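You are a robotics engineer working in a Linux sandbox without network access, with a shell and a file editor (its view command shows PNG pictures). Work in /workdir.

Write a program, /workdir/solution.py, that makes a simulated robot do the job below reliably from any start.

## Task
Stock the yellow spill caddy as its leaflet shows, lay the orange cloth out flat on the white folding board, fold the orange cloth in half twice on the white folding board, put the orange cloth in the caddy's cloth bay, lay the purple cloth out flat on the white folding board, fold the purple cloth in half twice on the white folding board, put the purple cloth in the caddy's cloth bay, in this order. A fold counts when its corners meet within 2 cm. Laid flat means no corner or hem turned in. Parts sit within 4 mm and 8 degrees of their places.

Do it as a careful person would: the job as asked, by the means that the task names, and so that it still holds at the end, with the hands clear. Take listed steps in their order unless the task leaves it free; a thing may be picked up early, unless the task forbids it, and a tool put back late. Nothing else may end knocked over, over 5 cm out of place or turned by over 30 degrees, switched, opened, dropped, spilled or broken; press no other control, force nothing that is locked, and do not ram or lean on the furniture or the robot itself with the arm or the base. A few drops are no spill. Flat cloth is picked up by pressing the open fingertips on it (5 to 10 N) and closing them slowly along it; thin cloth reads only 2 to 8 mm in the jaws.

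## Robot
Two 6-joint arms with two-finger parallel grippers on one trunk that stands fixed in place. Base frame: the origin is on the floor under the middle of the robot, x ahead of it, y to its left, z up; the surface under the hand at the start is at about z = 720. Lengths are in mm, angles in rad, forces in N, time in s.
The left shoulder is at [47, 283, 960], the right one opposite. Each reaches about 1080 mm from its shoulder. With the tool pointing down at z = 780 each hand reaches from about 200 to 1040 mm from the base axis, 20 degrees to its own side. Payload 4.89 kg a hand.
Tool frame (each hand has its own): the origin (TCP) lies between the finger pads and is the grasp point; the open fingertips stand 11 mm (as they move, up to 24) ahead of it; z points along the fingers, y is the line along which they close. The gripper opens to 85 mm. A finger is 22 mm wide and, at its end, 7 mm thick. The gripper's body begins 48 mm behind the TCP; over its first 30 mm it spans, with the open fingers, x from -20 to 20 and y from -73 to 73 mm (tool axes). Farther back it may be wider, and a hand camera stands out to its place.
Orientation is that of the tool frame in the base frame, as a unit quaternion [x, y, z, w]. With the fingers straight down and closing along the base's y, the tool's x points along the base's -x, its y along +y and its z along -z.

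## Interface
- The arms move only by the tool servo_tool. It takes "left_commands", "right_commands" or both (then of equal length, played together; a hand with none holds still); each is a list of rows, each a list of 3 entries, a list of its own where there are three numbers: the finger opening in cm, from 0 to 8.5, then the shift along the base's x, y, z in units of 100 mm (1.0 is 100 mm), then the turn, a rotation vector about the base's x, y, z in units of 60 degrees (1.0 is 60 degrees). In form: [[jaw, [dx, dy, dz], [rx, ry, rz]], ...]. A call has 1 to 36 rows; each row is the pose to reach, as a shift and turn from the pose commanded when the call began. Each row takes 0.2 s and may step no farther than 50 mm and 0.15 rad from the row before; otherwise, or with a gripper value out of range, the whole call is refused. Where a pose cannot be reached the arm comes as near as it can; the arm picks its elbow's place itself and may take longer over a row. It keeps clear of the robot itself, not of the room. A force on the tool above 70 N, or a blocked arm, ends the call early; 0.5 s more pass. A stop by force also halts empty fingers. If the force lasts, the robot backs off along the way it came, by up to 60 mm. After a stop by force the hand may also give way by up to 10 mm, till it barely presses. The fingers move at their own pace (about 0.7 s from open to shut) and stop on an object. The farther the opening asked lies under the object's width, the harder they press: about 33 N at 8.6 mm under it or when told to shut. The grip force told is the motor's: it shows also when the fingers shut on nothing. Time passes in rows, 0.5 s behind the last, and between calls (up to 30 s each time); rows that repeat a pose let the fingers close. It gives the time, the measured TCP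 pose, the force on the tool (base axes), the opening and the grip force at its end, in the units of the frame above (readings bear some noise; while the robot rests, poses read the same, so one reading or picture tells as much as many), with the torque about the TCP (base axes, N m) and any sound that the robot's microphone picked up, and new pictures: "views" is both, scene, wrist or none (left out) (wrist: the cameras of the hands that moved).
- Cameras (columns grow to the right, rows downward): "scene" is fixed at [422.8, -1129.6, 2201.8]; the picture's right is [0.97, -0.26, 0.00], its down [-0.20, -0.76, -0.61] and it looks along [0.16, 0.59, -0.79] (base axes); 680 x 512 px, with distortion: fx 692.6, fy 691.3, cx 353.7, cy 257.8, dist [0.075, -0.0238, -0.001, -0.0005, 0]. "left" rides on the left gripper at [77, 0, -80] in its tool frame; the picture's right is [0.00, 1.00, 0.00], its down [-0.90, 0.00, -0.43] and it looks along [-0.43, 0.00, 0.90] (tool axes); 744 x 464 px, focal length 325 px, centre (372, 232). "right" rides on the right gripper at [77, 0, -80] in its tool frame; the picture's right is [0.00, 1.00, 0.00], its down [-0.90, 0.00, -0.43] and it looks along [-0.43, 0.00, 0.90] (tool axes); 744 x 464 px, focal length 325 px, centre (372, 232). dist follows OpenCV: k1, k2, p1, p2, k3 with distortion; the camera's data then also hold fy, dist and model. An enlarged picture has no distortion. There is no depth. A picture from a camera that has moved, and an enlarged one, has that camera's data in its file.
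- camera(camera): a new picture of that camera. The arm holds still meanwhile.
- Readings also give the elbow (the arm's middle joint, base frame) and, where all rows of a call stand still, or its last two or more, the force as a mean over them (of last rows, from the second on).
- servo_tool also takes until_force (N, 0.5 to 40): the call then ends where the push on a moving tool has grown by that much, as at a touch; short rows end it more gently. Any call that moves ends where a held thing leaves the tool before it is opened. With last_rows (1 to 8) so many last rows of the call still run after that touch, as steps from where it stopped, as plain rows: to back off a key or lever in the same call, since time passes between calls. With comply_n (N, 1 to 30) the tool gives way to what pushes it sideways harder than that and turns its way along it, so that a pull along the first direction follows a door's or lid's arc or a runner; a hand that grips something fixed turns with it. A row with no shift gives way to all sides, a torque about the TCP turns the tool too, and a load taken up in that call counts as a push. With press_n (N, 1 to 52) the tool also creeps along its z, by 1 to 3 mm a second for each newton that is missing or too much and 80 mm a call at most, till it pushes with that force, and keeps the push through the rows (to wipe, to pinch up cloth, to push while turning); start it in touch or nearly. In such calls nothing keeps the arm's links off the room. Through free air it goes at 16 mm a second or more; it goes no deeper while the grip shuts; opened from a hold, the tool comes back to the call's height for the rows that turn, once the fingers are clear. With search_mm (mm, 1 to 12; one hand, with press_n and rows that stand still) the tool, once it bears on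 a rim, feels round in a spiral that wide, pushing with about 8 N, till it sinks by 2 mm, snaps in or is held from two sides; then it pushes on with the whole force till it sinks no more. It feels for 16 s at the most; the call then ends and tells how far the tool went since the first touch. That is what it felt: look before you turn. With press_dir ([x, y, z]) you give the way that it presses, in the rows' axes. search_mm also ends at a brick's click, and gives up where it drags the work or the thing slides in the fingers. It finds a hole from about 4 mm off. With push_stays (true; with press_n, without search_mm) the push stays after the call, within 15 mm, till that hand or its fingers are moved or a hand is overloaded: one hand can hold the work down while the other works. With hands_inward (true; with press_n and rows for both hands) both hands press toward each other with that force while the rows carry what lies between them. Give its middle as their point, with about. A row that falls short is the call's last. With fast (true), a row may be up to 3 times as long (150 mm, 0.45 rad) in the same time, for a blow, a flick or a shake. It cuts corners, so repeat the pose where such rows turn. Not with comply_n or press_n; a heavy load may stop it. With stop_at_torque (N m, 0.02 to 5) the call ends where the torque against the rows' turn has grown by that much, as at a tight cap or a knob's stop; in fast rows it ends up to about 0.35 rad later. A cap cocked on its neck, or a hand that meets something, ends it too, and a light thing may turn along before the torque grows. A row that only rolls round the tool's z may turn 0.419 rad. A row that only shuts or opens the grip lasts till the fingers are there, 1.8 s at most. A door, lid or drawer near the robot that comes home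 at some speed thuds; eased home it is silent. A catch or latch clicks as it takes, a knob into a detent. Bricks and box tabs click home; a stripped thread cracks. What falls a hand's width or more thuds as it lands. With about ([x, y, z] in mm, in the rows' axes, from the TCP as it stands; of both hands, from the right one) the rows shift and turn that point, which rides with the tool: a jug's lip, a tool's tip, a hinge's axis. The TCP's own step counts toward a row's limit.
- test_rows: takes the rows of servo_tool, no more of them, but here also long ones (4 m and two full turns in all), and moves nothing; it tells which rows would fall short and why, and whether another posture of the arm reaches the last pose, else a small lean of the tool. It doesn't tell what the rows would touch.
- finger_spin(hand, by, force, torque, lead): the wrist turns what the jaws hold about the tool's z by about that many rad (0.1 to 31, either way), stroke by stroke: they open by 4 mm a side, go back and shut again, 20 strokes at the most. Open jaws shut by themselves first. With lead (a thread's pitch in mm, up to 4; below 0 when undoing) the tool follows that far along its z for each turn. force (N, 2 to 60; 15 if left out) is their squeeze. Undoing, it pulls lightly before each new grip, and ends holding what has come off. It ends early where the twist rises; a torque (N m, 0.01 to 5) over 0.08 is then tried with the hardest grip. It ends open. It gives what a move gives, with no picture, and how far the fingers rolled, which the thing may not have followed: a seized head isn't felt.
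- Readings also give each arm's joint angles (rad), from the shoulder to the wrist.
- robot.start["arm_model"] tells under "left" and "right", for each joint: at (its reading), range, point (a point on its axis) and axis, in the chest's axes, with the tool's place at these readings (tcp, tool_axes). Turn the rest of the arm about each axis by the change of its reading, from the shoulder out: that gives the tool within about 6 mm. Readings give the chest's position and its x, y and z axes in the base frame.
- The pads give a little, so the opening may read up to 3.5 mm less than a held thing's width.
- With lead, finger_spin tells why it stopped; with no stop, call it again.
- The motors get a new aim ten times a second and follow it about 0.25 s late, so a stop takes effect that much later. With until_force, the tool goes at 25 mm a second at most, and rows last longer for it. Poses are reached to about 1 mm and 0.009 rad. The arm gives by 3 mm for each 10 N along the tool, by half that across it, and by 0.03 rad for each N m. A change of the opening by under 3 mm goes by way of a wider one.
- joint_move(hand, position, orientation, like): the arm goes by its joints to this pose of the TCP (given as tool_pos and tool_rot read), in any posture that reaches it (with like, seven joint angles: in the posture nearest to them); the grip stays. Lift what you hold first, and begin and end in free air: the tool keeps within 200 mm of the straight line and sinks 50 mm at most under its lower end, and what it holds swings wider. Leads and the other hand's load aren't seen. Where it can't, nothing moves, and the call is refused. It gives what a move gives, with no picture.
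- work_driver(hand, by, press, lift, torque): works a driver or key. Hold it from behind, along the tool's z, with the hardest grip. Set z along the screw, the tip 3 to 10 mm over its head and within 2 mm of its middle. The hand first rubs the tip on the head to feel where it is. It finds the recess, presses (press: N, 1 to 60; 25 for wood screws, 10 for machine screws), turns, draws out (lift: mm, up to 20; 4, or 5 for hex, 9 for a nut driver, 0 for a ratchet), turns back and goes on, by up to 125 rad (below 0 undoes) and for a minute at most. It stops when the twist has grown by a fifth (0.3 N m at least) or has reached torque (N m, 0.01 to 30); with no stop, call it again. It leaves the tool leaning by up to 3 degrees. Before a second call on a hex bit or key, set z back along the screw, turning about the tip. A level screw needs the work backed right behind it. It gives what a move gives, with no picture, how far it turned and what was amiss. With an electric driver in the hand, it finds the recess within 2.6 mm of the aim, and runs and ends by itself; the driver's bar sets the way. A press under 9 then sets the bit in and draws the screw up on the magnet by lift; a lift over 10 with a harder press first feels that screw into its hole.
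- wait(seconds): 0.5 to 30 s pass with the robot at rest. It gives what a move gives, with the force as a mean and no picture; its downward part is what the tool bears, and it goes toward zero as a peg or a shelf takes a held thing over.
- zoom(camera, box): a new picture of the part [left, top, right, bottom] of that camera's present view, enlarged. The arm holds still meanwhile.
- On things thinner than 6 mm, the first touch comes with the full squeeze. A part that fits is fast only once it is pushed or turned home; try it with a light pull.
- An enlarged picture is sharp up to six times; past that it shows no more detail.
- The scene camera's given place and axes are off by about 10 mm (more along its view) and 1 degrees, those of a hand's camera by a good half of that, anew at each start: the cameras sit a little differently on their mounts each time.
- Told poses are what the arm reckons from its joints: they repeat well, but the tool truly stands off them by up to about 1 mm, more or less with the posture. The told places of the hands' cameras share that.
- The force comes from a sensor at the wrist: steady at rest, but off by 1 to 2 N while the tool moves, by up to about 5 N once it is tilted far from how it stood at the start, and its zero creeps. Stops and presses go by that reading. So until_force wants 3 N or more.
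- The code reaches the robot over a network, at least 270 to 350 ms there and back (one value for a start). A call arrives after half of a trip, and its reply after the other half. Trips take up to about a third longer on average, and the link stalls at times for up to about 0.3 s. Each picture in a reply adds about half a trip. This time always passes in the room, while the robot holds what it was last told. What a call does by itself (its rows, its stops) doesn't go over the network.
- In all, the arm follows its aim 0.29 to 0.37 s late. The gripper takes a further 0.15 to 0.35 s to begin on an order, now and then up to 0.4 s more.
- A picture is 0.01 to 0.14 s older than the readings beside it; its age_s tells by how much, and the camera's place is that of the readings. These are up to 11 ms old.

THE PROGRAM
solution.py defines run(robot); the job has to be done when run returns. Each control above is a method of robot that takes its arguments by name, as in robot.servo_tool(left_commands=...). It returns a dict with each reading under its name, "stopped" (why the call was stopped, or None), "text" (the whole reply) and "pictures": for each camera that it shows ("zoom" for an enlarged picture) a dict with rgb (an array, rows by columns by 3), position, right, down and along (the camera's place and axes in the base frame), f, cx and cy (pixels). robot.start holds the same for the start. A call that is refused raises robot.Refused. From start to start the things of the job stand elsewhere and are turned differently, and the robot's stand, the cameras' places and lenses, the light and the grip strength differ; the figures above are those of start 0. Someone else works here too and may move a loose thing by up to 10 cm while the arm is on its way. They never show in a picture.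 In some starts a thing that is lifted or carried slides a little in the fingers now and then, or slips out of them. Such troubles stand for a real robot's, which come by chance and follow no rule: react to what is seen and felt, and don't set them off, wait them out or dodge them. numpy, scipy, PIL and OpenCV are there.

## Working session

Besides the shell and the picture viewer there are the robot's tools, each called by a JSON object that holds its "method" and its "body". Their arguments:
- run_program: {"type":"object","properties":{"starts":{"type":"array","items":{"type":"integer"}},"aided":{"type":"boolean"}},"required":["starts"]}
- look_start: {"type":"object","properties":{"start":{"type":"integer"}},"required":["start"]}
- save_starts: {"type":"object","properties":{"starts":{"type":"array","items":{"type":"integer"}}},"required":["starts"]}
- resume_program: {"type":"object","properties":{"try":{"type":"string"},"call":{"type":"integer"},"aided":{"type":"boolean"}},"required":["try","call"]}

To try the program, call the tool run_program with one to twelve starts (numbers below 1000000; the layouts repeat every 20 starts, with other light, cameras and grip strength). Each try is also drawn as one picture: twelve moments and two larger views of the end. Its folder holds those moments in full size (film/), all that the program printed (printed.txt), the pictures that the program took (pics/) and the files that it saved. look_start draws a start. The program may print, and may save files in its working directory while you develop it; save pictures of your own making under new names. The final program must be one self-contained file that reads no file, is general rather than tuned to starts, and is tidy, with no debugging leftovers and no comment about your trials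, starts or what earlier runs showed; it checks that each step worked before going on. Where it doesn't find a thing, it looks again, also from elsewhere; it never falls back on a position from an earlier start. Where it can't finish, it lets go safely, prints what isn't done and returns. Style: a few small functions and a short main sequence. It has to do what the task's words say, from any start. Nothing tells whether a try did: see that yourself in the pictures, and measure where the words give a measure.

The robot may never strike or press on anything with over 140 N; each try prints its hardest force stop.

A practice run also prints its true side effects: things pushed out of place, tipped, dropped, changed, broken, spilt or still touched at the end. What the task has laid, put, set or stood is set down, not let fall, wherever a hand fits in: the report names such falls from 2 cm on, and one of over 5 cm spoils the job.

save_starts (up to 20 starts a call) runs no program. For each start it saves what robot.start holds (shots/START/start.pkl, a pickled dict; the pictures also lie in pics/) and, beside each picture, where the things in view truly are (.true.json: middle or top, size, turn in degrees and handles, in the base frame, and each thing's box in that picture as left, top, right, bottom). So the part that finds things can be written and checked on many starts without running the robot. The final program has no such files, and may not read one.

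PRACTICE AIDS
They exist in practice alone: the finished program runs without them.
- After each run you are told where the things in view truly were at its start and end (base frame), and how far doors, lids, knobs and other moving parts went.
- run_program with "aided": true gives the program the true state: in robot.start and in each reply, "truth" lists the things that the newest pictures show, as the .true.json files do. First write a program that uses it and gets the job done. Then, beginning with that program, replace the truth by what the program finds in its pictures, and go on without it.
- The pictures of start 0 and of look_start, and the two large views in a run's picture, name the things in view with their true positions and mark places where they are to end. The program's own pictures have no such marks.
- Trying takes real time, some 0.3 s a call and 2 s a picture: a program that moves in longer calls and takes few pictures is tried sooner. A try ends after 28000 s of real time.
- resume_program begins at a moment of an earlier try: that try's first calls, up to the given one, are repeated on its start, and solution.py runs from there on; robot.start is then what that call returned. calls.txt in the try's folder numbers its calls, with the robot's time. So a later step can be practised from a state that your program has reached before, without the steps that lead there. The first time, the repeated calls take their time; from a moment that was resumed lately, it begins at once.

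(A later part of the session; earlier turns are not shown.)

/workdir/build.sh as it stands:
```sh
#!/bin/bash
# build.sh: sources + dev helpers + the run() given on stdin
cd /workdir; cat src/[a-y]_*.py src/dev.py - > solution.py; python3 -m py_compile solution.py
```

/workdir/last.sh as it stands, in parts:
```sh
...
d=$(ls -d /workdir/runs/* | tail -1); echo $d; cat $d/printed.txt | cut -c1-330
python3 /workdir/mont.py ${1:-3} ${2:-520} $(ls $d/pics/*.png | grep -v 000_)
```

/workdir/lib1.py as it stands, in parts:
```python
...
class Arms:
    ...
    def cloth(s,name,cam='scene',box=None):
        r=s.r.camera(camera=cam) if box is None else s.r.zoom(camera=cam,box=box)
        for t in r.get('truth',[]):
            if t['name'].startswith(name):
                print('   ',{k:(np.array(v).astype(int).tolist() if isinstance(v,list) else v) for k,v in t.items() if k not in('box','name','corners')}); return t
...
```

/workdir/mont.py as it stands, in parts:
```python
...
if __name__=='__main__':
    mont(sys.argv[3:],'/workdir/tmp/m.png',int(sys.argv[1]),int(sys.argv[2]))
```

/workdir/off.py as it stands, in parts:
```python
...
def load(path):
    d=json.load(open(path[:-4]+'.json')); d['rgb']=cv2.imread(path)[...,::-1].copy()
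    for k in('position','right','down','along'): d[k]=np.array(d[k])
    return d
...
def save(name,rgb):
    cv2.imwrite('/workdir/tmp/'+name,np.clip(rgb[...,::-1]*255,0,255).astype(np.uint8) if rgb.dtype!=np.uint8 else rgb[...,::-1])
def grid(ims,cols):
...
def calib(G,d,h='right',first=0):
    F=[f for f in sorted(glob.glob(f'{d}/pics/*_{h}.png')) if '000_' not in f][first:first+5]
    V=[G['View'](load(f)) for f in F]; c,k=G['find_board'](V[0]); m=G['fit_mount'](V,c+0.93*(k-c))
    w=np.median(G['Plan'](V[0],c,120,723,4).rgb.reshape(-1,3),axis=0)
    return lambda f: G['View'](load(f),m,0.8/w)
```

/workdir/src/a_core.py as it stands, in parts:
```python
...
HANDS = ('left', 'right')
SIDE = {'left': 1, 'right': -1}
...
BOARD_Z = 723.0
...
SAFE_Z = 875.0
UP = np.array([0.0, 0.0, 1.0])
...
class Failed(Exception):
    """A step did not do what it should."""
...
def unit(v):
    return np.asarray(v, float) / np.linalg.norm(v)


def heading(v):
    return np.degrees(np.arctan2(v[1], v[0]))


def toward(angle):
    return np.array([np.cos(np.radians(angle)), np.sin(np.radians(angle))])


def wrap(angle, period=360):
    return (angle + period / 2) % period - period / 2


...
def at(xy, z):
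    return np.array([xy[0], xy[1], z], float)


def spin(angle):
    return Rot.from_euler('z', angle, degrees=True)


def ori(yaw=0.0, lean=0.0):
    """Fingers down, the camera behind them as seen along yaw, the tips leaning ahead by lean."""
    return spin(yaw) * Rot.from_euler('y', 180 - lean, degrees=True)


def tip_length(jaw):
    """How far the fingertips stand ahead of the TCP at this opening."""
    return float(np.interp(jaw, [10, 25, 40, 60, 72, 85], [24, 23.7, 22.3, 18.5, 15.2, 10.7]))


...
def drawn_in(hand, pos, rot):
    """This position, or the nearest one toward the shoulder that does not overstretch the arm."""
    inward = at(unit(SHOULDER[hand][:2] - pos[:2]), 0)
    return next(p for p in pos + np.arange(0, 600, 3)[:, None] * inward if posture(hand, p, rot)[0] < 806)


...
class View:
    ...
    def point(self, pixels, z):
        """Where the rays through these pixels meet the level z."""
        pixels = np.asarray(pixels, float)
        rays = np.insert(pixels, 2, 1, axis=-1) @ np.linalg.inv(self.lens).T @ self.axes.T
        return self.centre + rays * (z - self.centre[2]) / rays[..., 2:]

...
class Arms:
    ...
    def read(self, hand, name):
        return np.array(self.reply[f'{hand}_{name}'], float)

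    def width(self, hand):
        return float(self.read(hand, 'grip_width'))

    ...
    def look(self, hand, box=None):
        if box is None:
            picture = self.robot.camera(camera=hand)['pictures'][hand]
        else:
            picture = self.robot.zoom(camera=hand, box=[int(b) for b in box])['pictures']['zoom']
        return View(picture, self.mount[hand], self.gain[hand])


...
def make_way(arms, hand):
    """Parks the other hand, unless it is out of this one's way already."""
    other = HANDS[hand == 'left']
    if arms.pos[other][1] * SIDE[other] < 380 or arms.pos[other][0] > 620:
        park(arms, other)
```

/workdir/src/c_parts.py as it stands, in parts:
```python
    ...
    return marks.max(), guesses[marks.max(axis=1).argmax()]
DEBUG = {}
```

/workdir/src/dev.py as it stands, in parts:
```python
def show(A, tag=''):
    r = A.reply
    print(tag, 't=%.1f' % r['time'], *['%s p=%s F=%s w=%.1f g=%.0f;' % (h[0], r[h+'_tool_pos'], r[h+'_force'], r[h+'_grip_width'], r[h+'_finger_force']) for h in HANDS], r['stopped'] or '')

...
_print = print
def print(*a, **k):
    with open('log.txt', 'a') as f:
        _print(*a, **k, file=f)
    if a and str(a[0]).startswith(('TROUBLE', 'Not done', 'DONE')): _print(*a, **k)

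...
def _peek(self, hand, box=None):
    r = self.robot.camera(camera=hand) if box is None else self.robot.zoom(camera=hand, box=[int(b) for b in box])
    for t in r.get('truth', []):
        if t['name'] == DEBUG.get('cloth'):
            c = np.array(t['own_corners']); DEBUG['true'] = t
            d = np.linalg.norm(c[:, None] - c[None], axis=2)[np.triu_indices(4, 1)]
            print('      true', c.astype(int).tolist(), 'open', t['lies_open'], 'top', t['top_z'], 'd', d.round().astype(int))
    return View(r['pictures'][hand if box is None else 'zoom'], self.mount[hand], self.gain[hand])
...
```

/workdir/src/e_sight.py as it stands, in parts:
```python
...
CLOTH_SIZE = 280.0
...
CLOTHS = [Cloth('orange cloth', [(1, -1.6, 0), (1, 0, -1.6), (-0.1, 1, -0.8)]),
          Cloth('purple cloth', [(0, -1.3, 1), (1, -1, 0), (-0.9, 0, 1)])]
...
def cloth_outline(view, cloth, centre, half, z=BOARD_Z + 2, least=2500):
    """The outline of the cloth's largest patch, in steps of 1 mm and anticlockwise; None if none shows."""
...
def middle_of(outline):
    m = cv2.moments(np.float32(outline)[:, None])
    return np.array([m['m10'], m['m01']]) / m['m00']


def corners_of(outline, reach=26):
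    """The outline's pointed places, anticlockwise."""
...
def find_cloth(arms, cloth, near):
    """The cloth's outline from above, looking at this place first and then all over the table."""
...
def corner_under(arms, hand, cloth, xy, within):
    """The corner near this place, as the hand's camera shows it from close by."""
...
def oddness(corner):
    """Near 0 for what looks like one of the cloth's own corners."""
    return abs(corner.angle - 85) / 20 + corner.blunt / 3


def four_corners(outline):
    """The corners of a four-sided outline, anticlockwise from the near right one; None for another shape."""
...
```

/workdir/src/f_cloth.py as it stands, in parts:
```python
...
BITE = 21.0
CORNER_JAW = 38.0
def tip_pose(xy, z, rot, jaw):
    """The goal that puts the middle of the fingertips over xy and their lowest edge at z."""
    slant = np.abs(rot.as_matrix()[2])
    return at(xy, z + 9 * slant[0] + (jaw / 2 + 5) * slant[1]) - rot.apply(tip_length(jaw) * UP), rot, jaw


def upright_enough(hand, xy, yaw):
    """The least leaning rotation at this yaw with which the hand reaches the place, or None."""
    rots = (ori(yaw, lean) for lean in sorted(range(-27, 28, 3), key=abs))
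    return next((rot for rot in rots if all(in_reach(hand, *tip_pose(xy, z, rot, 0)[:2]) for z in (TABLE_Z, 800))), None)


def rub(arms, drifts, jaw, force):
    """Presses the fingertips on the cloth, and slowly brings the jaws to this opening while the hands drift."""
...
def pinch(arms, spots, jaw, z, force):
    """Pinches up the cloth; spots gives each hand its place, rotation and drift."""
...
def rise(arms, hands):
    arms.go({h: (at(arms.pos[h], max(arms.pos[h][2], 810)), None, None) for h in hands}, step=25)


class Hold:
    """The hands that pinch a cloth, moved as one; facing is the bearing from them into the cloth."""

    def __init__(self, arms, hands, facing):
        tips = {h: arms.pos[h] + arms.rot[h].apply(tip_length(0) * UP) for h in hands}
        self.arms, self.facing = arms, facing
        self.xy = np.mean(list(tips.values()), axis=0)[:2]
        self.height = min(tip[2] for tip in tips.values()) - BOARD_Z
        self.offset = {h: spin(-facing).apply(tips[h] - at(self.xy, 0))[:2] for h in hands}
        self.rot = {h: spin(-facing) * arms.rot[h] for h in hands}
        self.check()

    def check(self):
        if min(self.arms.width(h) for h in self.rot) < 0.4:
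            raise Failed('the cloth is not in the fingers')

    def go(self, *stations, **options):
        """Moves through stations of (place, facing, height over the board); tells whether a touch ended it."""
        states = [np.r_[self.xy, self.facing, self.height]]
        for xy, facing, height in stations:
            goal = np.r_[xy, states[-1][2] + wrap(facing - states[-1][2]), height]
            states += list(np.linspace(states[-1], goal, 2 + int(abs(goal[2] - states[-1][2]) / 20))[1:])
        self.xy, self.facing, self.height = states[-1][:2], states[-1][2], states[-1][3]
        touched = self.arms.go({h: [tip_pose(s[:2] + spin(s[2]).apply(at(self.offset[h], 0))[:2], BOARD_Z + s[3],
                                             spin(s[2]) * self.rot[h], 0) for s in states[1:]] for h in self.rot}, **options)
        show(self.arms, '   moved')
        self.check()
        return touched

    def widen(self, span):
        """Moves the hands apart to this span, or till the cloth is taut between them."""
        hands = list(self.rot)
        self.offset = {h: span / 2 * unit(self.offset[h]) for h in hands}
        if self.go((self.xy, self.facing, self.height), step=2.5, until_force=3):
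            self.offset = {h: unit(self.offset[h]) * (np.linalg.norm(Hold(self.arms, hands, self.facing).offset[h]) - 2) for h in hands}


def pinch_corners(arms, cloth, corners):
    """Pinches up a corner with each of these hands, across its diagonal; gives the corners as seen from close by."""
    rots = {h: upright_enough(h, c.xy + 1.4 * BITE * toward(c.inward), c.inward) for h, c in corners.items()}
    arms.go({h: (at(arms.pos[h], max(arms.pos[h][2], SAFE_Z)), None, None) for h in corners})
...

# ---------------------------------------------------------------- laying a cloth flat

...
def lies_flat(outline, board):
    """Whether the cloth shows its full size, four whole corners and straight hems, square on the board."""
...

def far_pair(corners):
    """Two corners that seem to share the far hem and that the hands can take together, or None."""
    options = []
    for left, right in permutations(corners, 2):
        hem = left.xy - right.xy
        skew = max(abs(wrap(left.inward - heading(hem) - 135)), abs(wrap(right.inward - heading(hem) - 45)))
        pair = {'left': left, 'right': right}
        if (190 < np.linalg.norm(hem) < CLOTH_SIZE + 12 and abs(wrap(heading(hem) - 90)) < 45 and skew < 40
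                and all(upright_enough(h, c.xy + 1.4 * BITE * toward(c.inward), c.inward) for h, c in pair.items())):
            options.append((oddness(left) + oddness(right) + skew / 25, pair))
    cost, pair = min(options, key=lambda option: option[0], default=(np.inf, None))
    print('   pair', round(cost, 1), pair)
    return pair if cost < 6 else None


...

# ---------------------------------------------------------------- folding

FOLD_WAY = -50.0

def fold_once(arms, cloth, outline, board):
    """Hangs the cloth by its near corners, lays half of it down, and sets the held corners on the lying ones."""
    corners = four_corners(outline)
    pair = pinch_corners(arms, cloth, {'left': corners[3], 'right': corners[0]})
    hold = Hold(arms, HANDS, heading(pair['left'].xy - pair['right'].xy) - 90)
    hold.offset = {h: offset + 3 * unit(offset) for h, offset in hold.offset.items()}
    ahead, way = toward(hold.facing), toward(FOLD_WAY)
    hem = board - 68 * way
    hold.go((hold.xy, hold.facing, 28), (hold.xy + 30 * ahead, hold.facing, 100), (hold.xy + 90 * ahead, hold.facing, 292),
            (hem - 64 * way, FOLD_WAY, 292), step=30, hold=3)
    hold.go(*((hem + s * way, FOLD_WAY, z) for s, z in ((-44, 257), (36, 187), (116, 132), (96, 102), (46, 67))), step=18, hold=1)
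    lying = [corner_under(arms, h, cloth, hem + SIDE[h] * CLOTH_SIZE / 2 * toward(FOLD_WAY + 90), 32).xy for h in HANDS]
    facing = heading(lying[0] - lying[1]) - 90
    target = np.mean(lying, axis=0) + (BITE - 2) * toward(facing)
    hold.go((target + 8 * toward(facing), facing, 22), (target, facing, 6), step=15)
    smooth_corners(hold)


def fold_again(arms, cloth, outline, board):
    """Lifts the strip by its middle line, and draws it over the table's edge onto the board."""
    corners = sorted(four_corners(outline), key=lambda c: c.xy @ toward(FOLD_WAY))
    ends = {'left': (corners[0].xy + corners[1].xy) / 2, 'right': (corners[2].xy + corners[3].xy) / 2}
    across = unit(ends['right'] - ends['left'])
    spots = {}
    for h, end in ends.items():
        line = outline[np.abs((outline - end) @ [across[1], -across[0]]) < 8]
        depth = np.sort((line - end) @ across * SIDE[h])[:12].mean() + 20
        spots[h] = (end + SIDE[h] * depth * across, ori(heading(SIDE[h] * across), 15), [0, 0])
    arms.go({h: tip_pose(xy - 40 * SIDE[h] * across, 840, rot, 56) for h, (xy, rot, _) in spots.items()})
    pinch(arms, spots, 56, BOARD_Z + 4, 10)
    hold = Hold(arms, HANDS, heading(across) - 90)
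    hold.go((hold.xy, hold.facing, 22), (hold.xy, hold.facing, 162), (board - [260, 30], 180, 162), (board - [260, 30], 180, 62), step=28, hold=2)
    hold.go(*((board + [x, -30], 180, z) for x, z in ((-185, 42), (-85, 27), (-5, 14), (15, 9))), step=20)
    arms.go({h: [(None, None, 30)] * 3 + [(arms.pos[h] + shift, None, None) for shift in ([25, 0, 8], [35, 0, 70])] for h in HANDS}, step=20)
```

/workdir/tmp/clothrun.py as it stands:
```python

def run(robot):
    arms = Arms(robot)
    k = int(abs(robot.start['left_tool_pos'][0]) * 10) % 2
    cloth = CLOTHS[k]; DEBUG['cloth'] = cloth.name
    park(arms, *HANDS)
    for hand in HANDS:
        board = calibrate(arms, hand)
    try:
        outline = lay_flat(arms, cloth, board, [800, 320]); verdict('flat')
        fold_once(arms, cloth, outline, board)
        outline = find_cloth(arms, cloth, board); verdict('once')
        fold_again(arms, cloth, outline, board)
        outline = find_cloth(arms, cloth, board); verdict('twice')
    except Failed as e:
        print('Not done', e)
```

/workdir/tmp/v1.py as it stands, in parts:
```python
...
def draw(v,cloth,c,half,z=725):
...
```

```bash
cd /workdir; cat > tmp/plans.py <<'EOF'
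"""plans.py run...: the overviews of a run, redrawn from above"""
import sys; sys.path.insert(0,'/workdir/tmp')
from v1 import *
ims=[]; cols=int(sys.argv[1]); size=int(sys.argv[2])
for d in sys.argv[3:]:
    d='runs/'+d
    log=open(d+'/log.txt').read()
    L={h:calib(G,d,h) for h in HANDS} if 'nocal' not in log else None
    row=[]
    for f in sorted(glob.glob(d+'/pics/*.png')):
        pic=load(f); h='left' if 'left' in f else 'right'
        if '000_' in f or 'scene' in f or pic['position'][2]<1150: continue
        v=L[h](f); c=v.point([372,135],725)[:2]
        if np.abs(c-[785,30]).max()>330 and c[1]>0: continue
        best=min(CLOTHS,key=lambda k:(lambda o:1e9 if o is None else np.linalg.norm(middle_of(o)-c))(cloth_outline(v,k,c,250)))
        im=draw(v,best,c,230); cv2.putText(im,d[5:8]+'/'+d.split('start')[1]+' '+os.path.basename(f)[:3],(200,14),0,0.5,(255,255,0),1)
        row.append(cv2.resize(im,(size,size),interpolation=cv2.INTER_AREA))
    ims+=row
if os.path.exists('tmp/m.png'): os.remove('tmp/m.png')
save('m.png',grid(ims,cols))
EOF
python3 tmp/plans.py 7 250 041_start0 041_start1 041_start4 041_start6; grep -v "moved\|press" runs/041_start0/log.txt | cut -c1-230 | sed 's/np.float64//g;s/array//g' | head -60
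```

```text
      true [[745, 402, 721], [621, 398, 721], [648, 230, 724], [787, 245, 747]] open 0.34 top 778.0 d [124 197 165 170 227 142]
      true [[745, 402, 721], [621, 398, 721], [648, 230, 724], [787, 245, 747]] open 0.34 top 778.0 d [124 197 165 170 227 142]
      true [[745, 402, 721], [621, 398, 721], [648, 230, 724], [787, 245, 747]] open 0.34 top 778.0 d [124 197 165 170 227 142]
      true [[745, 402, 721], [621, 398, 721], [648, 230, 724], [787, 245, 747]] open 0.34 top 778.0 d [124 197 165 170 227 142]
      true [[745, 402, 721], [621, 398, 721], [648, 230, 724], [787, 245, 747]] open 0.34 top 778.0 d [124 197 165 170 227 142]
      true [[745, 402, 721], [621, 398, 721], [648, 230, 724], [787, 245, 747]] open 0.34 top 778.0 d [124 197 165 170 227 142]
      true [[745, 402, 721], [621, 398, 721], [648, 230, 724], [787, 245, 747]] open 0.34 top 778.0 d [124 197 165 170 227 142]
      true [[745, 402, 721], [621, 398, 721], [648, 230, 724], [787, 245, 747]] open 0.34 top 778.0 d [124 197 165 170 227 142]
      true [[745, 402, 721], [621, 398, 721], [648, 230, 724], [787, 245, 747]] open 0.34 top 778.0 d [124 197 165 170 227 142]
      true [[745, 402, 721], [621, 398, 721], [648, 230, 724], [787, 245, 747]] open 0.34 top 778.0 d [124 197 165 170 227 142]
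      true [[745, 402, 721], [621, 398, 721], [648, 230, 724], [787, 245, 747]] open 0.34 top 778.0 d [124 197 165 170 227 142]
      true [[745, 402, 721], [621, 398, 721], [648, 230, 724], [787, 245, 747]] open 0.34 top 778.0 d [124 197 165 170 227 142]
   flat? 0.3 [136.8 164.7 128.4 165.9] 26.8 [(96, (0.6)), (63, (5.6)), (69, (7.8)), (80, (2.3))]
   pair inf None
   drag left False Corner(xy=([649.4, 234.6]), inward=(71.95479129392828), angle=(95.81705421570116), blunt=(0.5633246525483679))
      true [[745, 402, 721], [621, 398, 721], [648, 230, 724], [787, 245, 747]] open 0.34 top 778.0 d [124 197 165 170 227 142]
   close look left [649.4 234.6] Corner(xy=([647.3, 230.1]), inward=(67.67068395706512), angle=(88.64518972983622), blunt=(1.1845516056097831))
   rubbed t=65.2 l p=[659.0, 257.4, 746.8] F=[-2.1, -0.2, 9.0] w=5.1 g=33; r p=[599.5, -400.2, 980.4] F=[-0.1, -0.1, 0.0] w=85.3 g=0; 
   pinched t=66.9 l p=[657.9, 257.5, 748.2] F=[-0.1, 0.0, 0.5] w=4.9 g=33; r p=[599.6, -400.2, 980.2] F=[-0.2, -0.1, -0.1] w=85.3 g=0; 
      true [[796, 181, 724], [636, -45, 724], [893, -144, 733], [978, -32, 723]] open 0.78 top 754.0 d [277 339 280 276 342 141]
   flat? 0.716 [269.3 136.7 278.  272. ] 15.1 [(80, (2.5)), (94, (2.3)), (80, (4.4)), (78, (1.4))]
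   pair 2.9 {'left': Corner(xy=([795.2, 178.2]), inward=(-86.27627876735446), angle=(77.83478835893719), blunt=(1.4026581535940714)), 'right': Corner(xy=([976.1, -32.9]), inward=(1
      true [[796, 181, 724], [636, -45, 724], [893, -144, 733], [978, -32, 723]] open 0.78 top 754.0 d [277 339 280 276 342 141]
   close look left [795.2 178.2] Corner(xy=([795., 181.]), inward=(-85.84653757944442), angle=(71.33077248183653), blunt=(1.4201012760035086))
      true [[796, 181, 724], [636, -45, 724], [893, -144, 733], [978, -32, 723]] open 0.78 top 754.0 d [277 339 280 276 342 141]
   close look right [976.1 -32.9] Corner(xy=([979.2, -32.7]), inward=(177.55738300117403), angle=(84.59088199067435), blunt=(2.2741960277330113))
   rubbed t=98.5 l p=[805.9, 142.1, 748.1] F=[-1.0, 1.5, 7.9] w=2.4 g=34; r p=[938.4, -20.5, 750.5] F=[0.8, -2.7, 9.3] w=1.9 g=33; 
   pinched t=100.2 l p=[805.9, 142.2, 749.1] F=[0.2, 0.3, -0.2] w=2.4 g=33; r p=[936.8, -20.6, 750.8] F=[0.5, -0.5, 3.0] w=1.9 g=33; 
   rubbed t=116.8 l p=[904.4, 148.8, 746.4] F=[0.0, -1.1, 3.7] w=42.4 g=0; r p=[903.0, -88.4, 746.8] F=[-0.4, 0.1, 2.9] w=42.1 g=0; 
      true [[924, 169, 730], [650, 153, 724], [664, -126, 731], [899, -74, 724]] open 0.96 top 744.0 d [275 393 244 279 337 241]
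   flat? 0.889 [253.3 243.3 271.1 274.7] 24.3 [(88, (0.5)), (123, (1.7)), (71, (0.8)), (83, (1.6))]
   pair 4.2 {'left': Corner(xy=([921.9, 167.6]), inward=(-135.32852062760347), angle=(70.84767641332256), blunt=(0.8402822671177911)), 'right': Corner(xy=([914. , -75.5]), inward=(
      true [[924, 169, 730], [650, 153, 724], [664, -126, 731], [899, -74, 724]] open 0.96 top 744.0 d [275 393 244 279 337 241]
   close look left [921.9 167.6] Corner(xy=([922.6, 166.7]), inward=(-136.2308955462046), angle=(78.6351034808268), blunt=(0.9674566470050716))
      true [[924, 169, 730], [650, 153, 724], [664, -126, 731], [899, -74, 724]] open 0.96 top 744.0 d [275 393 244 279 337 241]
   close look right [914.  -75.5] Corner(xy=([918.4, -85.3]), inward=(133.44019463910863), angle=(80.44424399186413), blunt=(5.494925081485896))
   rubbed t=144.8 l p=[902.1, 135.6, 748.2] F=[0.0, 1.3, 7.4] w=2.4 g=32; r p=[899.8, -52.9, 749.7] F=[-0.2, -2.1, 8.0] w=5.7 g=4; 
   pinched t=147.1 l p=[901.5, 134.2, 748.3] F=[0.2, -0.7, 2.6] w=2.4 g=33; r p=[895.7, -52.9, 750.3] F=[0.9, 0.8, 2.5] w=1.9 g=32; 
   rubbed t=162.8 l p=[906.5, 130.9, 746.2] F=[0.6, -1.2, 2.1] w=42.1 g=0; r p=[901.0, -71.4, 748.1] F=[-0.1, 0.7, 3.6] w=41.6 g=0; 
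      true [[933, 151, 729], [658, 145, 724], [681, -129, 733], [892, -84, 724]] open 0.88 top 748.0 d [275 377 239 275 327 216]
   flat? 0.822 [237.7 236.6 271.5 271.5] 18.8 [(90, (0.5)), (104, (2.5)), (70, (0.6)), (82, (2.1))]
   pair 3.3 {'left': Corner(xy=([931. , 150.3]), inward=(-136.336743761281), angle=(70.49521969924272), blunt=(0.6150056407515758)), 'right': Corner(xy=([917.1, -85.9]), inward=(14
      true [[933, 151, 729], [658, 145, 724], [681, -129, 733], [892, -84, 724]] open 0.88 top 748.0 d [275 377 239 275 327 216]
   close look left [931.  150.3] Corner(xy=([931.4, 150.1]), inward=(-136.91360425111483), angle=(77.43434156983992), blunt=(0.9460318100011658))
      true [[933, 151, 729], [658, 145, 724], [681, -129, 733], [892, -84, 724]] open 0.88 top 748.0 d [275 377 239 275 327 216]
   close look right [917.1 -85.9] Corner(xy=([908. , -89.8]), inward=(119.34566311716469), angle=(86.69140378114369), blunt=(8.368997217908953))
   rubbed t=190.7 l p=[909.5, 117.7, 748.1] F=[0.2, 0.5, 8.1] w=2.4 g=33; r p=[896.3, -53.3, 750.0] F=[-0.3, -1.2, 9.5] w=2.4 g=21; 
   pinched t=192.3 l p=[909.4, 117.6, 748.5] F=[0.4, -1.0, 0.4] w=2.4 g=33; r p=[895.1, -52.9, 750.5] F=[0.4, 0.9, 1.8] w=2.4 g=21; 
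   rubbed t=208.1 l p=[903.6, 124.5, 746.1] F=[-0.4, 0.0, 3.4] w=42.1 g=1; r p=[900.5, -65.5, 748.2] F=[0.1, 0.3, 2.1] w=42.4 g=0; 
      true [[933, 142, 732], [657, 131, 724], [691, -142, 733], [892, -85, 724]] open 0.87 top 753.0 d [276 373 231 275 319 209]
   flat? 0.815 [233.3 232.4 274.1 272.1] 17.7 [(87, (0.6)), (97, (4.0)), (63, (1.7)), (82, (2.1))]
   pair 3.8 {'left': Corner(xy=([932.1, 140.9]), inward=(-138.9313410848912), angle=(62.820864285975645), blunt=(1.722357762606385)), 'right': Corner(xy=([920.7, -91.2]), inward=(1
      true [[933, 142, 732], [657, 131, 724], [691, -142, 733], [892, -85, 724]] open 0.87 top 753.0 d [276 373 231 275 319 209]
   close look left [932.1 140.9] Corner(xy=([931.4, 140.6]), inward=(-137.78138902313708), angle=(73.24242939148655), blunt=(1.8278520591542755))
      true [[933, 142, 732], [657, 131, 724], [691, -142, 733], [892, -85, 724]] open 0.87 top 753.0 d [276 373 231 275 319 209]
   close look right [920.7 -91.2] Corner(xy=([920.6, -88.2]), inward=(139.27473555876045), angle=(114.03246497946947), blunt=(2.0427899270641365))
   rubbed t=235.7 l p=[910.4, 110.6, 747.8] F=[-0.5, 1.8, 8.1] w=2.4 g=34; r p=[898.3, -58.6, 750.1] F=[0.7, -2.4, 7.1] w=7.6 g=11; 
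   pinched t=238.0 l p=[909.7, 110.0, 747.9] F=[0.1, -0.2, 2.4] w=2.4 g=32; r p=[898.2, -58.1, 750.8] F=[-0.3, -0.2, 0.9] w=2.4 g=33; 
   rubbed t=254.2 l p=[905.7, 125.3, 746.5] F=[0.0, -0.7, 2.4] w=41.6 g=0; r p=[899.5, -66.3, 748.1] F=[0.3, 0.6, 2.6] w=42.4 g=0; 
      true [[927, 149, 727], [651, 121, 724], [677, -13, 724], [891, -84, 724]] open 0.75 top 750.0 d [277 298 236 136 316 225]
```

View /workdir/tmp/m.png

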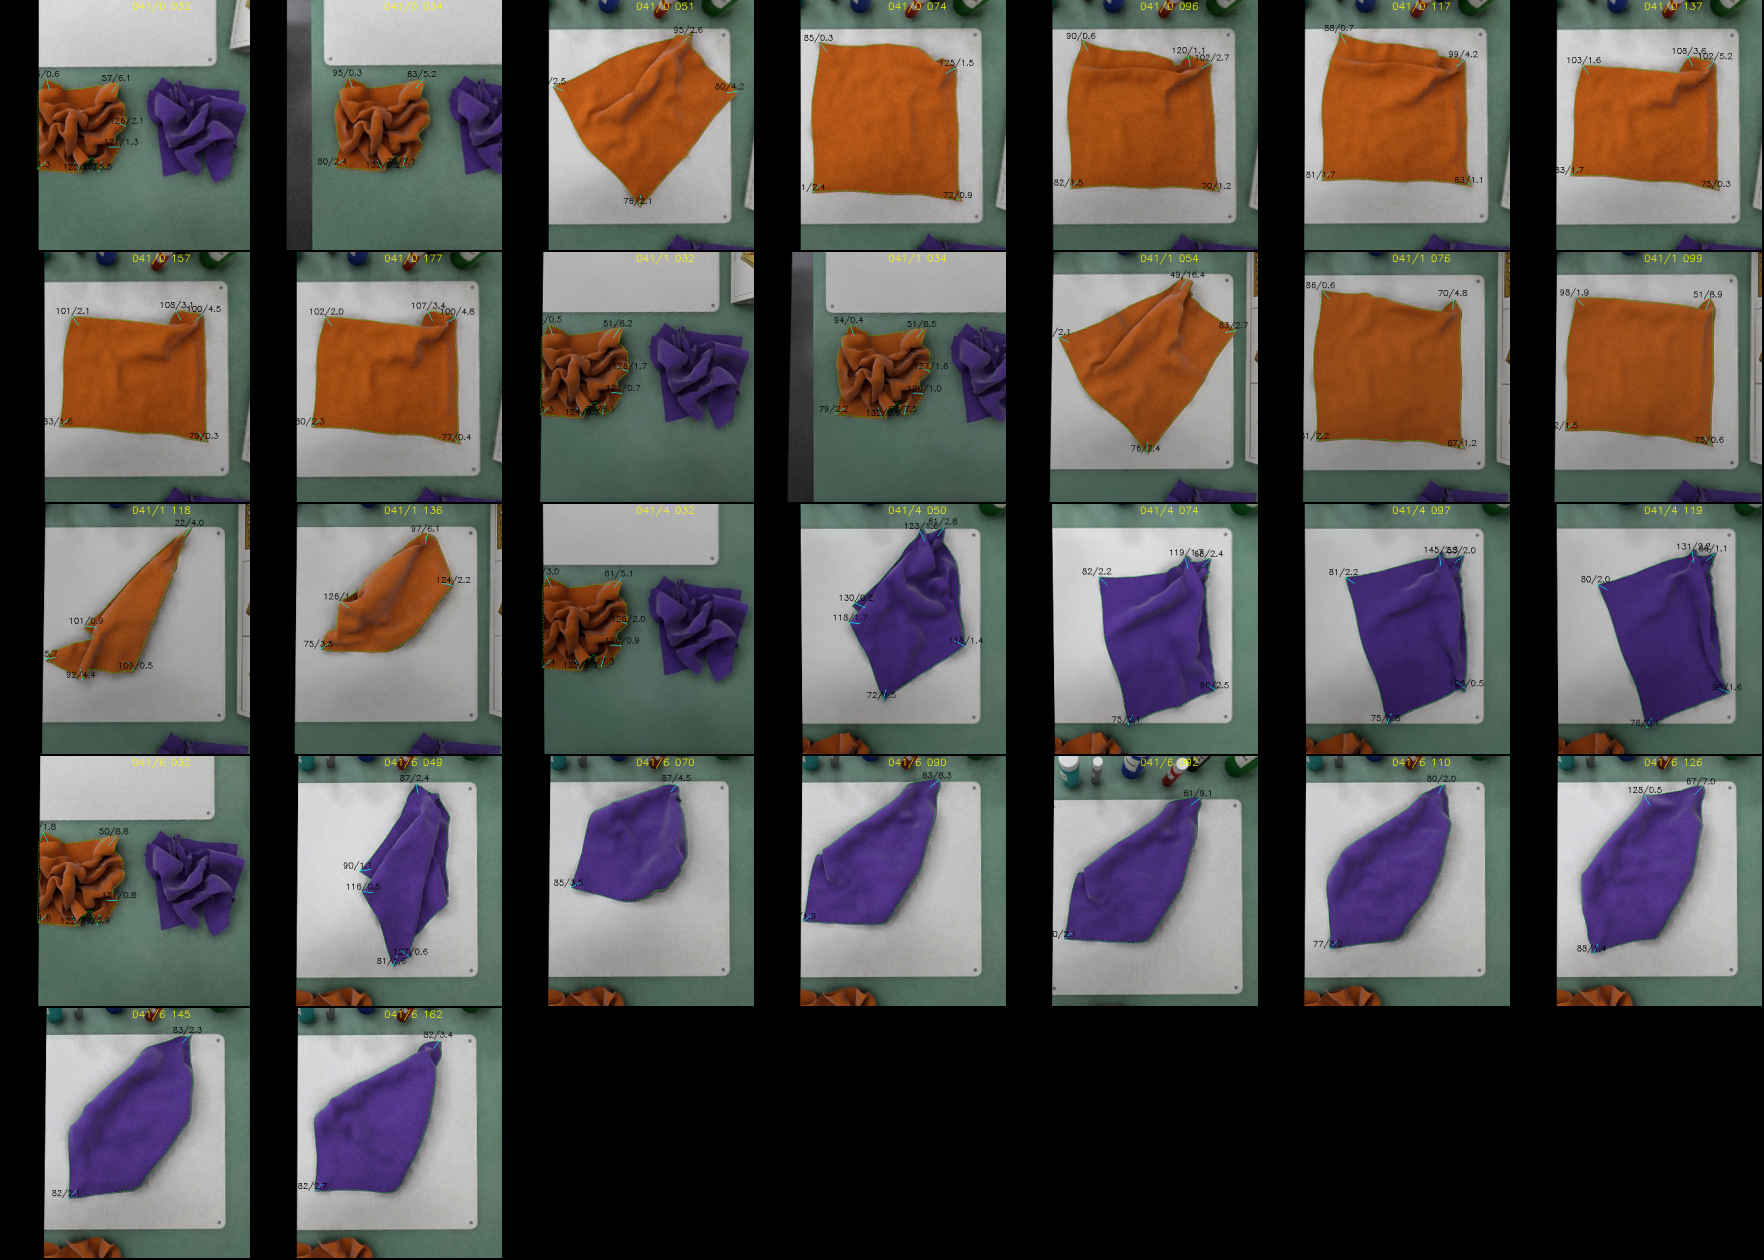

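```bash
cd /workdir && grep "w=0.0" runs/041_start4/log.txt | cut -c1-200 | head -3; grep -B3 -m1 "w=0.0" runs/041_start4/log.txt | cut -c1-200; python3 - <<'EOF'
s=open('src/f_cloth.py').read()
a=s.index("def far_pair"); b=s.index("# ---------------------------------------------------------------- folding")
new='''def can_pinch(hand, corner):
    return corner.xy[1] * SIDE[hand] > -215 and upright_enough(hand, bite_at(corner), corner.inward) is not None


def best_pair(outline, doubts):
    """The two points that are likeliest the ends of the near or the far hem, or None."""
    options = []
    for left, right in permutations(corners_of(outline), 2):
        hem, span = heading(left.xy - right.xy), np.linalg.norm(left.xy - right.xy)
        turn = np.sign((middle_of(outline) - right.xy) @ toward(hem + 90))
        skew = max(abs(wrap(left.inward - hem - 135 * turn)), abs(wrap(right.inward - hem - 45 * turn)))
        if 130 < span < CLOTH_SIZE + 12 and abs(wrap(hem - 90)) < 50 and skew < 60 and can_pinch('left', left):
            cost = doubts(left) + doubts(right) + skew / 25 + 2 * (not can_pinch('right', right))
            options.append((cost, {'left': left, 'right': right}, hem + 90 * turn))
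    print('   pairs', [(round(c, 1), p['left'].xy.round(), p['right'].xy.round()) for c, p, _ in sorted(options, key=lambda o: o[0])[:3]])
    return min(options, key=lambda option: option[0], default=(None, None, None))[1:]


def fetch(arms, cloth, pair, board):
    """With the left hand, draws the right one of two corners away from the other and toward the board."""
    corner = pinch_corners(arms, cloth, {'left': pair['right']})['left']
    hold = Hold(arms, ['left'], corner.inward)
    way = heading(pair['left'].xy - board + [110, 0])
    goal = pair['left'].xy - (CLOTH_SIZE - 45) * toward(way)
    hold.go((hold.xy, hold.facing, 25, 0), (goal, way + wrap(corner.inward - way) / 2, 25, -15), step=20)
    set_down(hold, goal)


def spread(arms, cloth, pair, facing, board):
    """Holds the cloth taut by two corners and draws it onto the board, away from the side that they are on."""
    pinch_corners(arms, cloth, pair)
    hold, far = Hold(arms, HANDS, facing), abs(wrap(facing)) > 90
    hold.rot = {h: ori(45 * SIDE[h] * (1 if far else -1)) for h in HANDS}
    facing, end = 180 * far, board + [CLOTH_SIZE / 2 - BITE, 0] if far else board - [CLOTH_SIZE / 2, 0]
    hold.go((hold.xy + 10 * toward(hold.facing), hold.facing, 70, 0), ((hold.xy + board) / 2 - [70, 0], facing, 220, 0),
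            (board - [100, 0], facing, 320, 0))
    hold.widen(CLOTH_SIZE - 2 * BITE + 8)
    way = ((-250, 290, 0), (-250, 120, 0), (-170, 70, 0), (60, 35, -10)) if far else ((150, 290, 22), (120, 240, 22), (-60, 50, 0))
    hold.go(*((board + [x, 0], facing, z, tilt) for x, z, tilt in way), step=28)
    set_down(hold, end)


def trail(hold, board):
    """Lays a cloth that one hand holds across the board, and lets go."""
    tilt = -22 if 'left' in hold.rot else -10
    hold.go((hold.xy, hold.facing, max(250, hold.height), 0), (board + [-60, 170], 100, 370, 0), (board + [-20, -60], 100, 70, tilt), step=30)
    set_down(hold, board + [0, -150])


def drag(arms, cloth, outline, doubts, board):
    """Brings a bunched cloth onto the board by its likeliest corner."""
    options = [(doubts(corner) - SIDE[hand] * corner.xy[1] / 1000, hand, corner)
               for corner, hand in product(corners_of(outline), HANDS) if can_pinch(hand, corner)]
    if not options:
        raise Failed(f'no corner of the {cloth.name} can be reached')
    _, hand, corner = min(options, key=lambda option: option[0])
    print('   drag', hand, corner)
    make_way(arms, hand)
    pinch_corners(arms, cloth, {hand: corner})
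    trail(Hold(arms, [hand], corner.inward), board)


def lay_flat(arms, cloth, board, near):
    """Lays the cloth out on the board from wherever it is; gives its outline."""
    rng, held = np.random.default_rng(int(arms.reply['time'])), []

    def doubts(corner):
        """Corners that hung free in the last move are less likely to be turned in than those that were held."""
        return oddness(corner) + 3 * any(np.linalg.norm(corner.xy - xy) < 60 for xy in held) + rng.uniform(0, 0.2 * attempt)

    for attempt in range(6):
        outline = find_cloth(arms, cloth, near)
        if lies_flat(outline, board):
            return outline
        pair, facing = best_pair(outline, doubts)
        near, held = board, []
        if pair is None:
            drag(arms, cloth, outline, doubts, board)
        elif not can_pinch('right', pair['right']) or np.linalg.norm(pair['left'].xy - pair['right'].xy) < 190:
            near = middle_of(outline) - [0, 30]
            fetch(arms, cloth, pair, board)
        else:
            spread(arms, cloth, pair, facing, board)
            held = [arms.pos[h][:2] for h in HANDS]
    raise Failed(f'the {cloth.name} could not be laid flat')


'''
s=s[:a]+new+s[b:]
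a=s.index("class Hold"); b=s.index("# ---------------------------------------------------------------- laying")
new='''class Hold:
    """The hands that pinch a cloth, moved as one; facing is the bearing from them into the cloth."""

    def __init__(self, arms, hands, facing):
        tips = {h: arms.pos[h] + arms.rot[h].apply(tip_length(0) * UP) for h in hands}
        self.arms, self.facing, self.tilt = arms, facing, 0
        self.xy = np.mean(list(tips.values()), axis=0)[:2]
        self.height = min(tip[2] for tip in tips.values()) - BOARD_Z
        self.offset = {h: spin(-facing).apply(tips[h] - at(self.xy, 0))[:2] for h in hands}
        self.rot = {h: spin(-facing) * arms.rot[h] for h in hands}
        self.check()

    def check(self):
        if min(self.arms.width(h) for h in self.rot) < 0.4:
            raise Failed('the cloth is not in the fingers')

    def pose(self, hand, x, y, facing, height, tilt):
        rot = Rot.from_euler('yz', [-tilt, facing], degrees=True) * self.rot[hand]
        return tip_pose([x, y] + spin(facing).apply(at(self.offset[hand], 0))[:2], BOARD_Z + height, rot, 0)

    def go(self, *stations, **options):
        """Moves through stations of (place, facing, height over the board, tilt of the tips toward the cloth)."""
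        states = [np.r_[self.xy, self.facing, self.height, self.tilt]]
        for xy, facing, height, tilt in stations:
            turn = wrap(facing - states[-1][2])
            states += list(np.linspace(states[-1], [*xy, states[-1][2] + turn, height, tilt], 2 + int(abs(turn) / 20))[1:])
        self.xy, (self.facing, self.height, self.tilt) = states[-1][:2], states[-1][2:]
        touched = self.arms.go({h: [self.pose(h, *state) for state in states[1:]] for h in self.rot}, **options)
        show(self.arms, '   moved')
        if DEBUG.get('views'): [self.arms.look(h) for h in self.rot]
        self.check()
        return touched

    def widen(self, span):
        """Moves the hands apart to this span, or till the cloth is taut between them."""
        self.offset = {h: span / 2 * unit(offset) for h, offset in self.offset.items()}
        if self.go((self.xy, self.facing, self.height, self.tilt), step=2.5, until_force=3):
            reached = Hold(self.arms, HANDS, self.facing).offset
            self.offset = {h: offset - 2 * unit(offset) for h, offset in reached.items()}


def bite_at(corner):
    return corner.xy + 1.4 * BITE * toward(corner.inward)


def pinch_corners(arms, cloth, corners):
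    """Pinches up a corner with each of these hands, across its diagonal; gives the corners as seen from close by."""
    rots = {h: upright_enough(h, bite_at(c), c.inward) for h, c in corners.items()}
    arms.go({h: (at(arms.pos[h], max(arms.pos[h][2], SAFE_Z)), None, None) for h in corners})
    arms.go({h: [tip_pose(c.xy + ahead * toward(c.inward), z, rots[h], CORNER_JAW) for ahead, z in ((0, SAFE_Z), (25, 795))]
             for h, c in corners.items()}, hold=1)
    corners = {h: corner_under(arms, h, cloth, c.xy, 20) for h, c in corners.items()}
    middle = np.mean([c.xy for c in corners.values()], axis=0)
    drifts = {h: (middle - c.xy) * 0.095 * (np.linalg.norm(middle - c.xy) > 120) for h, c in corners.items()}
    pinch(arms, {h: (bite_at(c), rots[h], drifts[h]) for h, c in corners.items()}, CORNER_JAW, BOARD_Z + 2, 8)
    return corners


def set_down(hold, xy):
    """Lands the held corners with their tips raised so that none turns under, and strokes their ridges flat."""
    tilt = min(hold.tilt, -15)
    hold.go((xy - 4 * toward(hold.facing), hold.facing, 28, tilt), (xy, hold.facing, 5, tilt), step=18)
    outward = {h: spin(hold.facing).apply(at(offset, 0)) / 15 for h, offset in hold.offset.items()}
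    rub(hold.arms, outward, CORNER_JAW + 4, 3)
    rise(hold.arms, hold.rot)


'''
s=s[:a]+new+s[b:]
a=s.index("def fold_once")
new='''def fold_once(arms, cloth, outline, board):
    """Hangs the cloth by its near corners, lays half of it down, and sets the held corners on the lying ones."""
    corners = four_corners(outline)
    pair = pinch_corners(arms, cloth, {'left': corners[3], 'right': corners[0]})
    hold = Hold(arms, HANDS, heading(pair['left'].xy - pair['right'].xy) - 90)
    hold.offset = {h: offset + 3 * unit(offset) for h, offset in hold.offset.items()}
    way = toward(FOLD_WAY)
    hem = board - 68 * way
    hold.go(*((hold.xy + s * toward(hold.facing), hold.facing, z, 0) for s, z in ((0, 28), (30, 100), (90, 292))),
            (hem - 64 * way, FOLD_WAY, 292, 0), step=30, hold=3)
    hold.go(*((hem + s * way, FOLD_WAY, z, 0) for s, z in ((-44, 257), (36, 187), (116, 132), (96, 102), (46, 67))), step=18, hold=1)
    lying = [corner_under(arms, h, cloth, hem + SIDE[h] * CLOTH_SIZE / 2 * toward(FOLD_WAY + 90), 32).xy for h in HANDS]
    facing = heading(lying[0] - lying[1]) - 90
    target = np.mean(lying, axis=0) + (BITE - 2) * toward(facing)
    hold.go((target + 8 * toward(facing), facing, 22, 0), (target, facing, 6, 0), step=15)
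    rub(arms, {h: 8 * toward(facing + 90 * SIDE[h]) for h in HANDS}, CORNER_JAW + 4, 3)
    rise(arms, HANDS)


def fold_again(arms, cloth, outline, board):
    """Lifts the strip by its middle line, and draws it over the table's edge onto the board."""
    corners = sorted(four_corners(outline), key=lambda c: c.xy @ toward(FOLD_WAY))
    ends = {'left': (corners[0].xy + corners[1].xy) / 2, 'right': (corners[2].xy + corners[3].xy) / 2}
    across = unit(ends['right'] - ends['left'])
    spots = {}
    for h, end in ends.items():
        line = outline[np.abs((outline - end) @ [across[1], -across[0]]) < 8]
        depth = np.sort((line - end) @ across * SIDE[h])[:12].mean() + 20
        spots[h] = (end + SIDE[h] * depth * across, ori(heading(SIDE[h] * across), 15), [0, 0])
    arms.go({h: tip_pose(xy - 40 * SIDE[h] * across, 840, rot, 56) for h, (xy, rot, _) in spots.items()})
    pinch(arms, spots, 56, BOARD_Z + 4, 10)
    hold = Hold(arms, HANDS, heading(across) - 90)
    hold.go(*((hold.xy, hold.facing, z, 0) for z in (22, 162)), *((board - [260, 30], 180, z, 0) for z in (162, 62)), step=28, hold=2)
    hold.go(*((board + [x, -30], 180, z, 0) for x, z in ((-185, 42), (-85, 27), (-5, 14), (15, 9))), step=20)
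    arms.go({h: [(None, None, 30)] * 3 + [(arms.pos[h] + shift, None, None) for shift in ([25, 0, 8], [35, 0, 70])] for h in HANDS}, step=20)
'''
s=s[:a]+new
open('src/f_cloth.py','w').write(s)
d=open('src/dev.py').read()
d=d.replace("""        _print(*a, **k, file=f)""","""        f.write(re.sub(r'(\\.\\d\\d)\\d+', r'\\1', ' '.join(map(str, a)).replace('np.float64', '').replace('array', '')) + '\\n')""")
d=d.replace("DEBUG = {}","import re\nDEBUG = {}")
d=d.replace("""            print('      true'""","""            if DEBUG.get('lastc') == c.tolist(): continue
            DEBUG['lastc'] = c.tolist()
            print('      true'""")
d=d.replace("""*['%s p=%s F=%s w=%.1f g=%.0f;' % (h[0], r[h+'_tool_pos'], r[h+'_force'], r[h+'_grip_width'], r[h+'_finger_force']) for h in HANDS]""","""*['%s %s F%s w%.1f g%.0f;' % (h[0], np.int32(np.round(r[h+'_tool_pos'])), np.int32(np.round(r[h+'_force'])), r[h+'_grip_width'], r[h+'_finger_force']) for h in HANDS if r[h+'_grip_width'] < 84]""")
open('src/dev.py','w').write(d)
EOF
sed -i "s/DEBUG\['cloth'\] = cloth.name/DEBUG['cloth'] = cloth.name; DEBUG['views'] = 1/" tmp/clothrun.py; ./build.sh < tmp/clothrun.py
```

```text
   rubbed t=241.3 l p=[919.1, 127.8, 749.9] F=[1.3, 0.6, 7.8] w=0.0 g=1; r p=[906.5, -72.3, 751.7] F=[0.6, -1.6, 8.6] w=7.0 g=4; 
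   pinched t=245.0 l p=[917.5, 127.9, 750.1] F=[-0.4, -0.9, 3.5] w=0.0 g=18; r p=[906.2, -71.6, 753.0] F=[0.0, 0.4, 0.6] w=4.1 g=14; 
      true [[801, 217, 731], [710, -47, 724], [926, -103, 732], [851, 102, 724]] open 0.67 top 748.0 d [279 344 126 223 205 218]
   close look right [ 926.5 -102.3] Corner(xy=array([ 929.2, -102.7]), inward=np.float64(141.89908080960257), angle=np.float64(57.32755695319999), blunt=np.float64(5.848399991102361))
   press t=238.4 l p=[918.6, 139.5, 748.6] F=[-2.5, -1.2, 7.5] w=38.5 g=1; r p=[905.2, -83.3, 750.3] F=[0.2, 0.0, 8.4] w=38.5 g=1; 
   rubbed t=241.3 l p=[919.1, 127.8, 749.9] F=[1.3, 0.6, 7.8] w=0.0 g=1; r p=[906.5, -72.3, 751.7] F=[0.6, -1.6, 8.6] w=7.0 g=4; 
```

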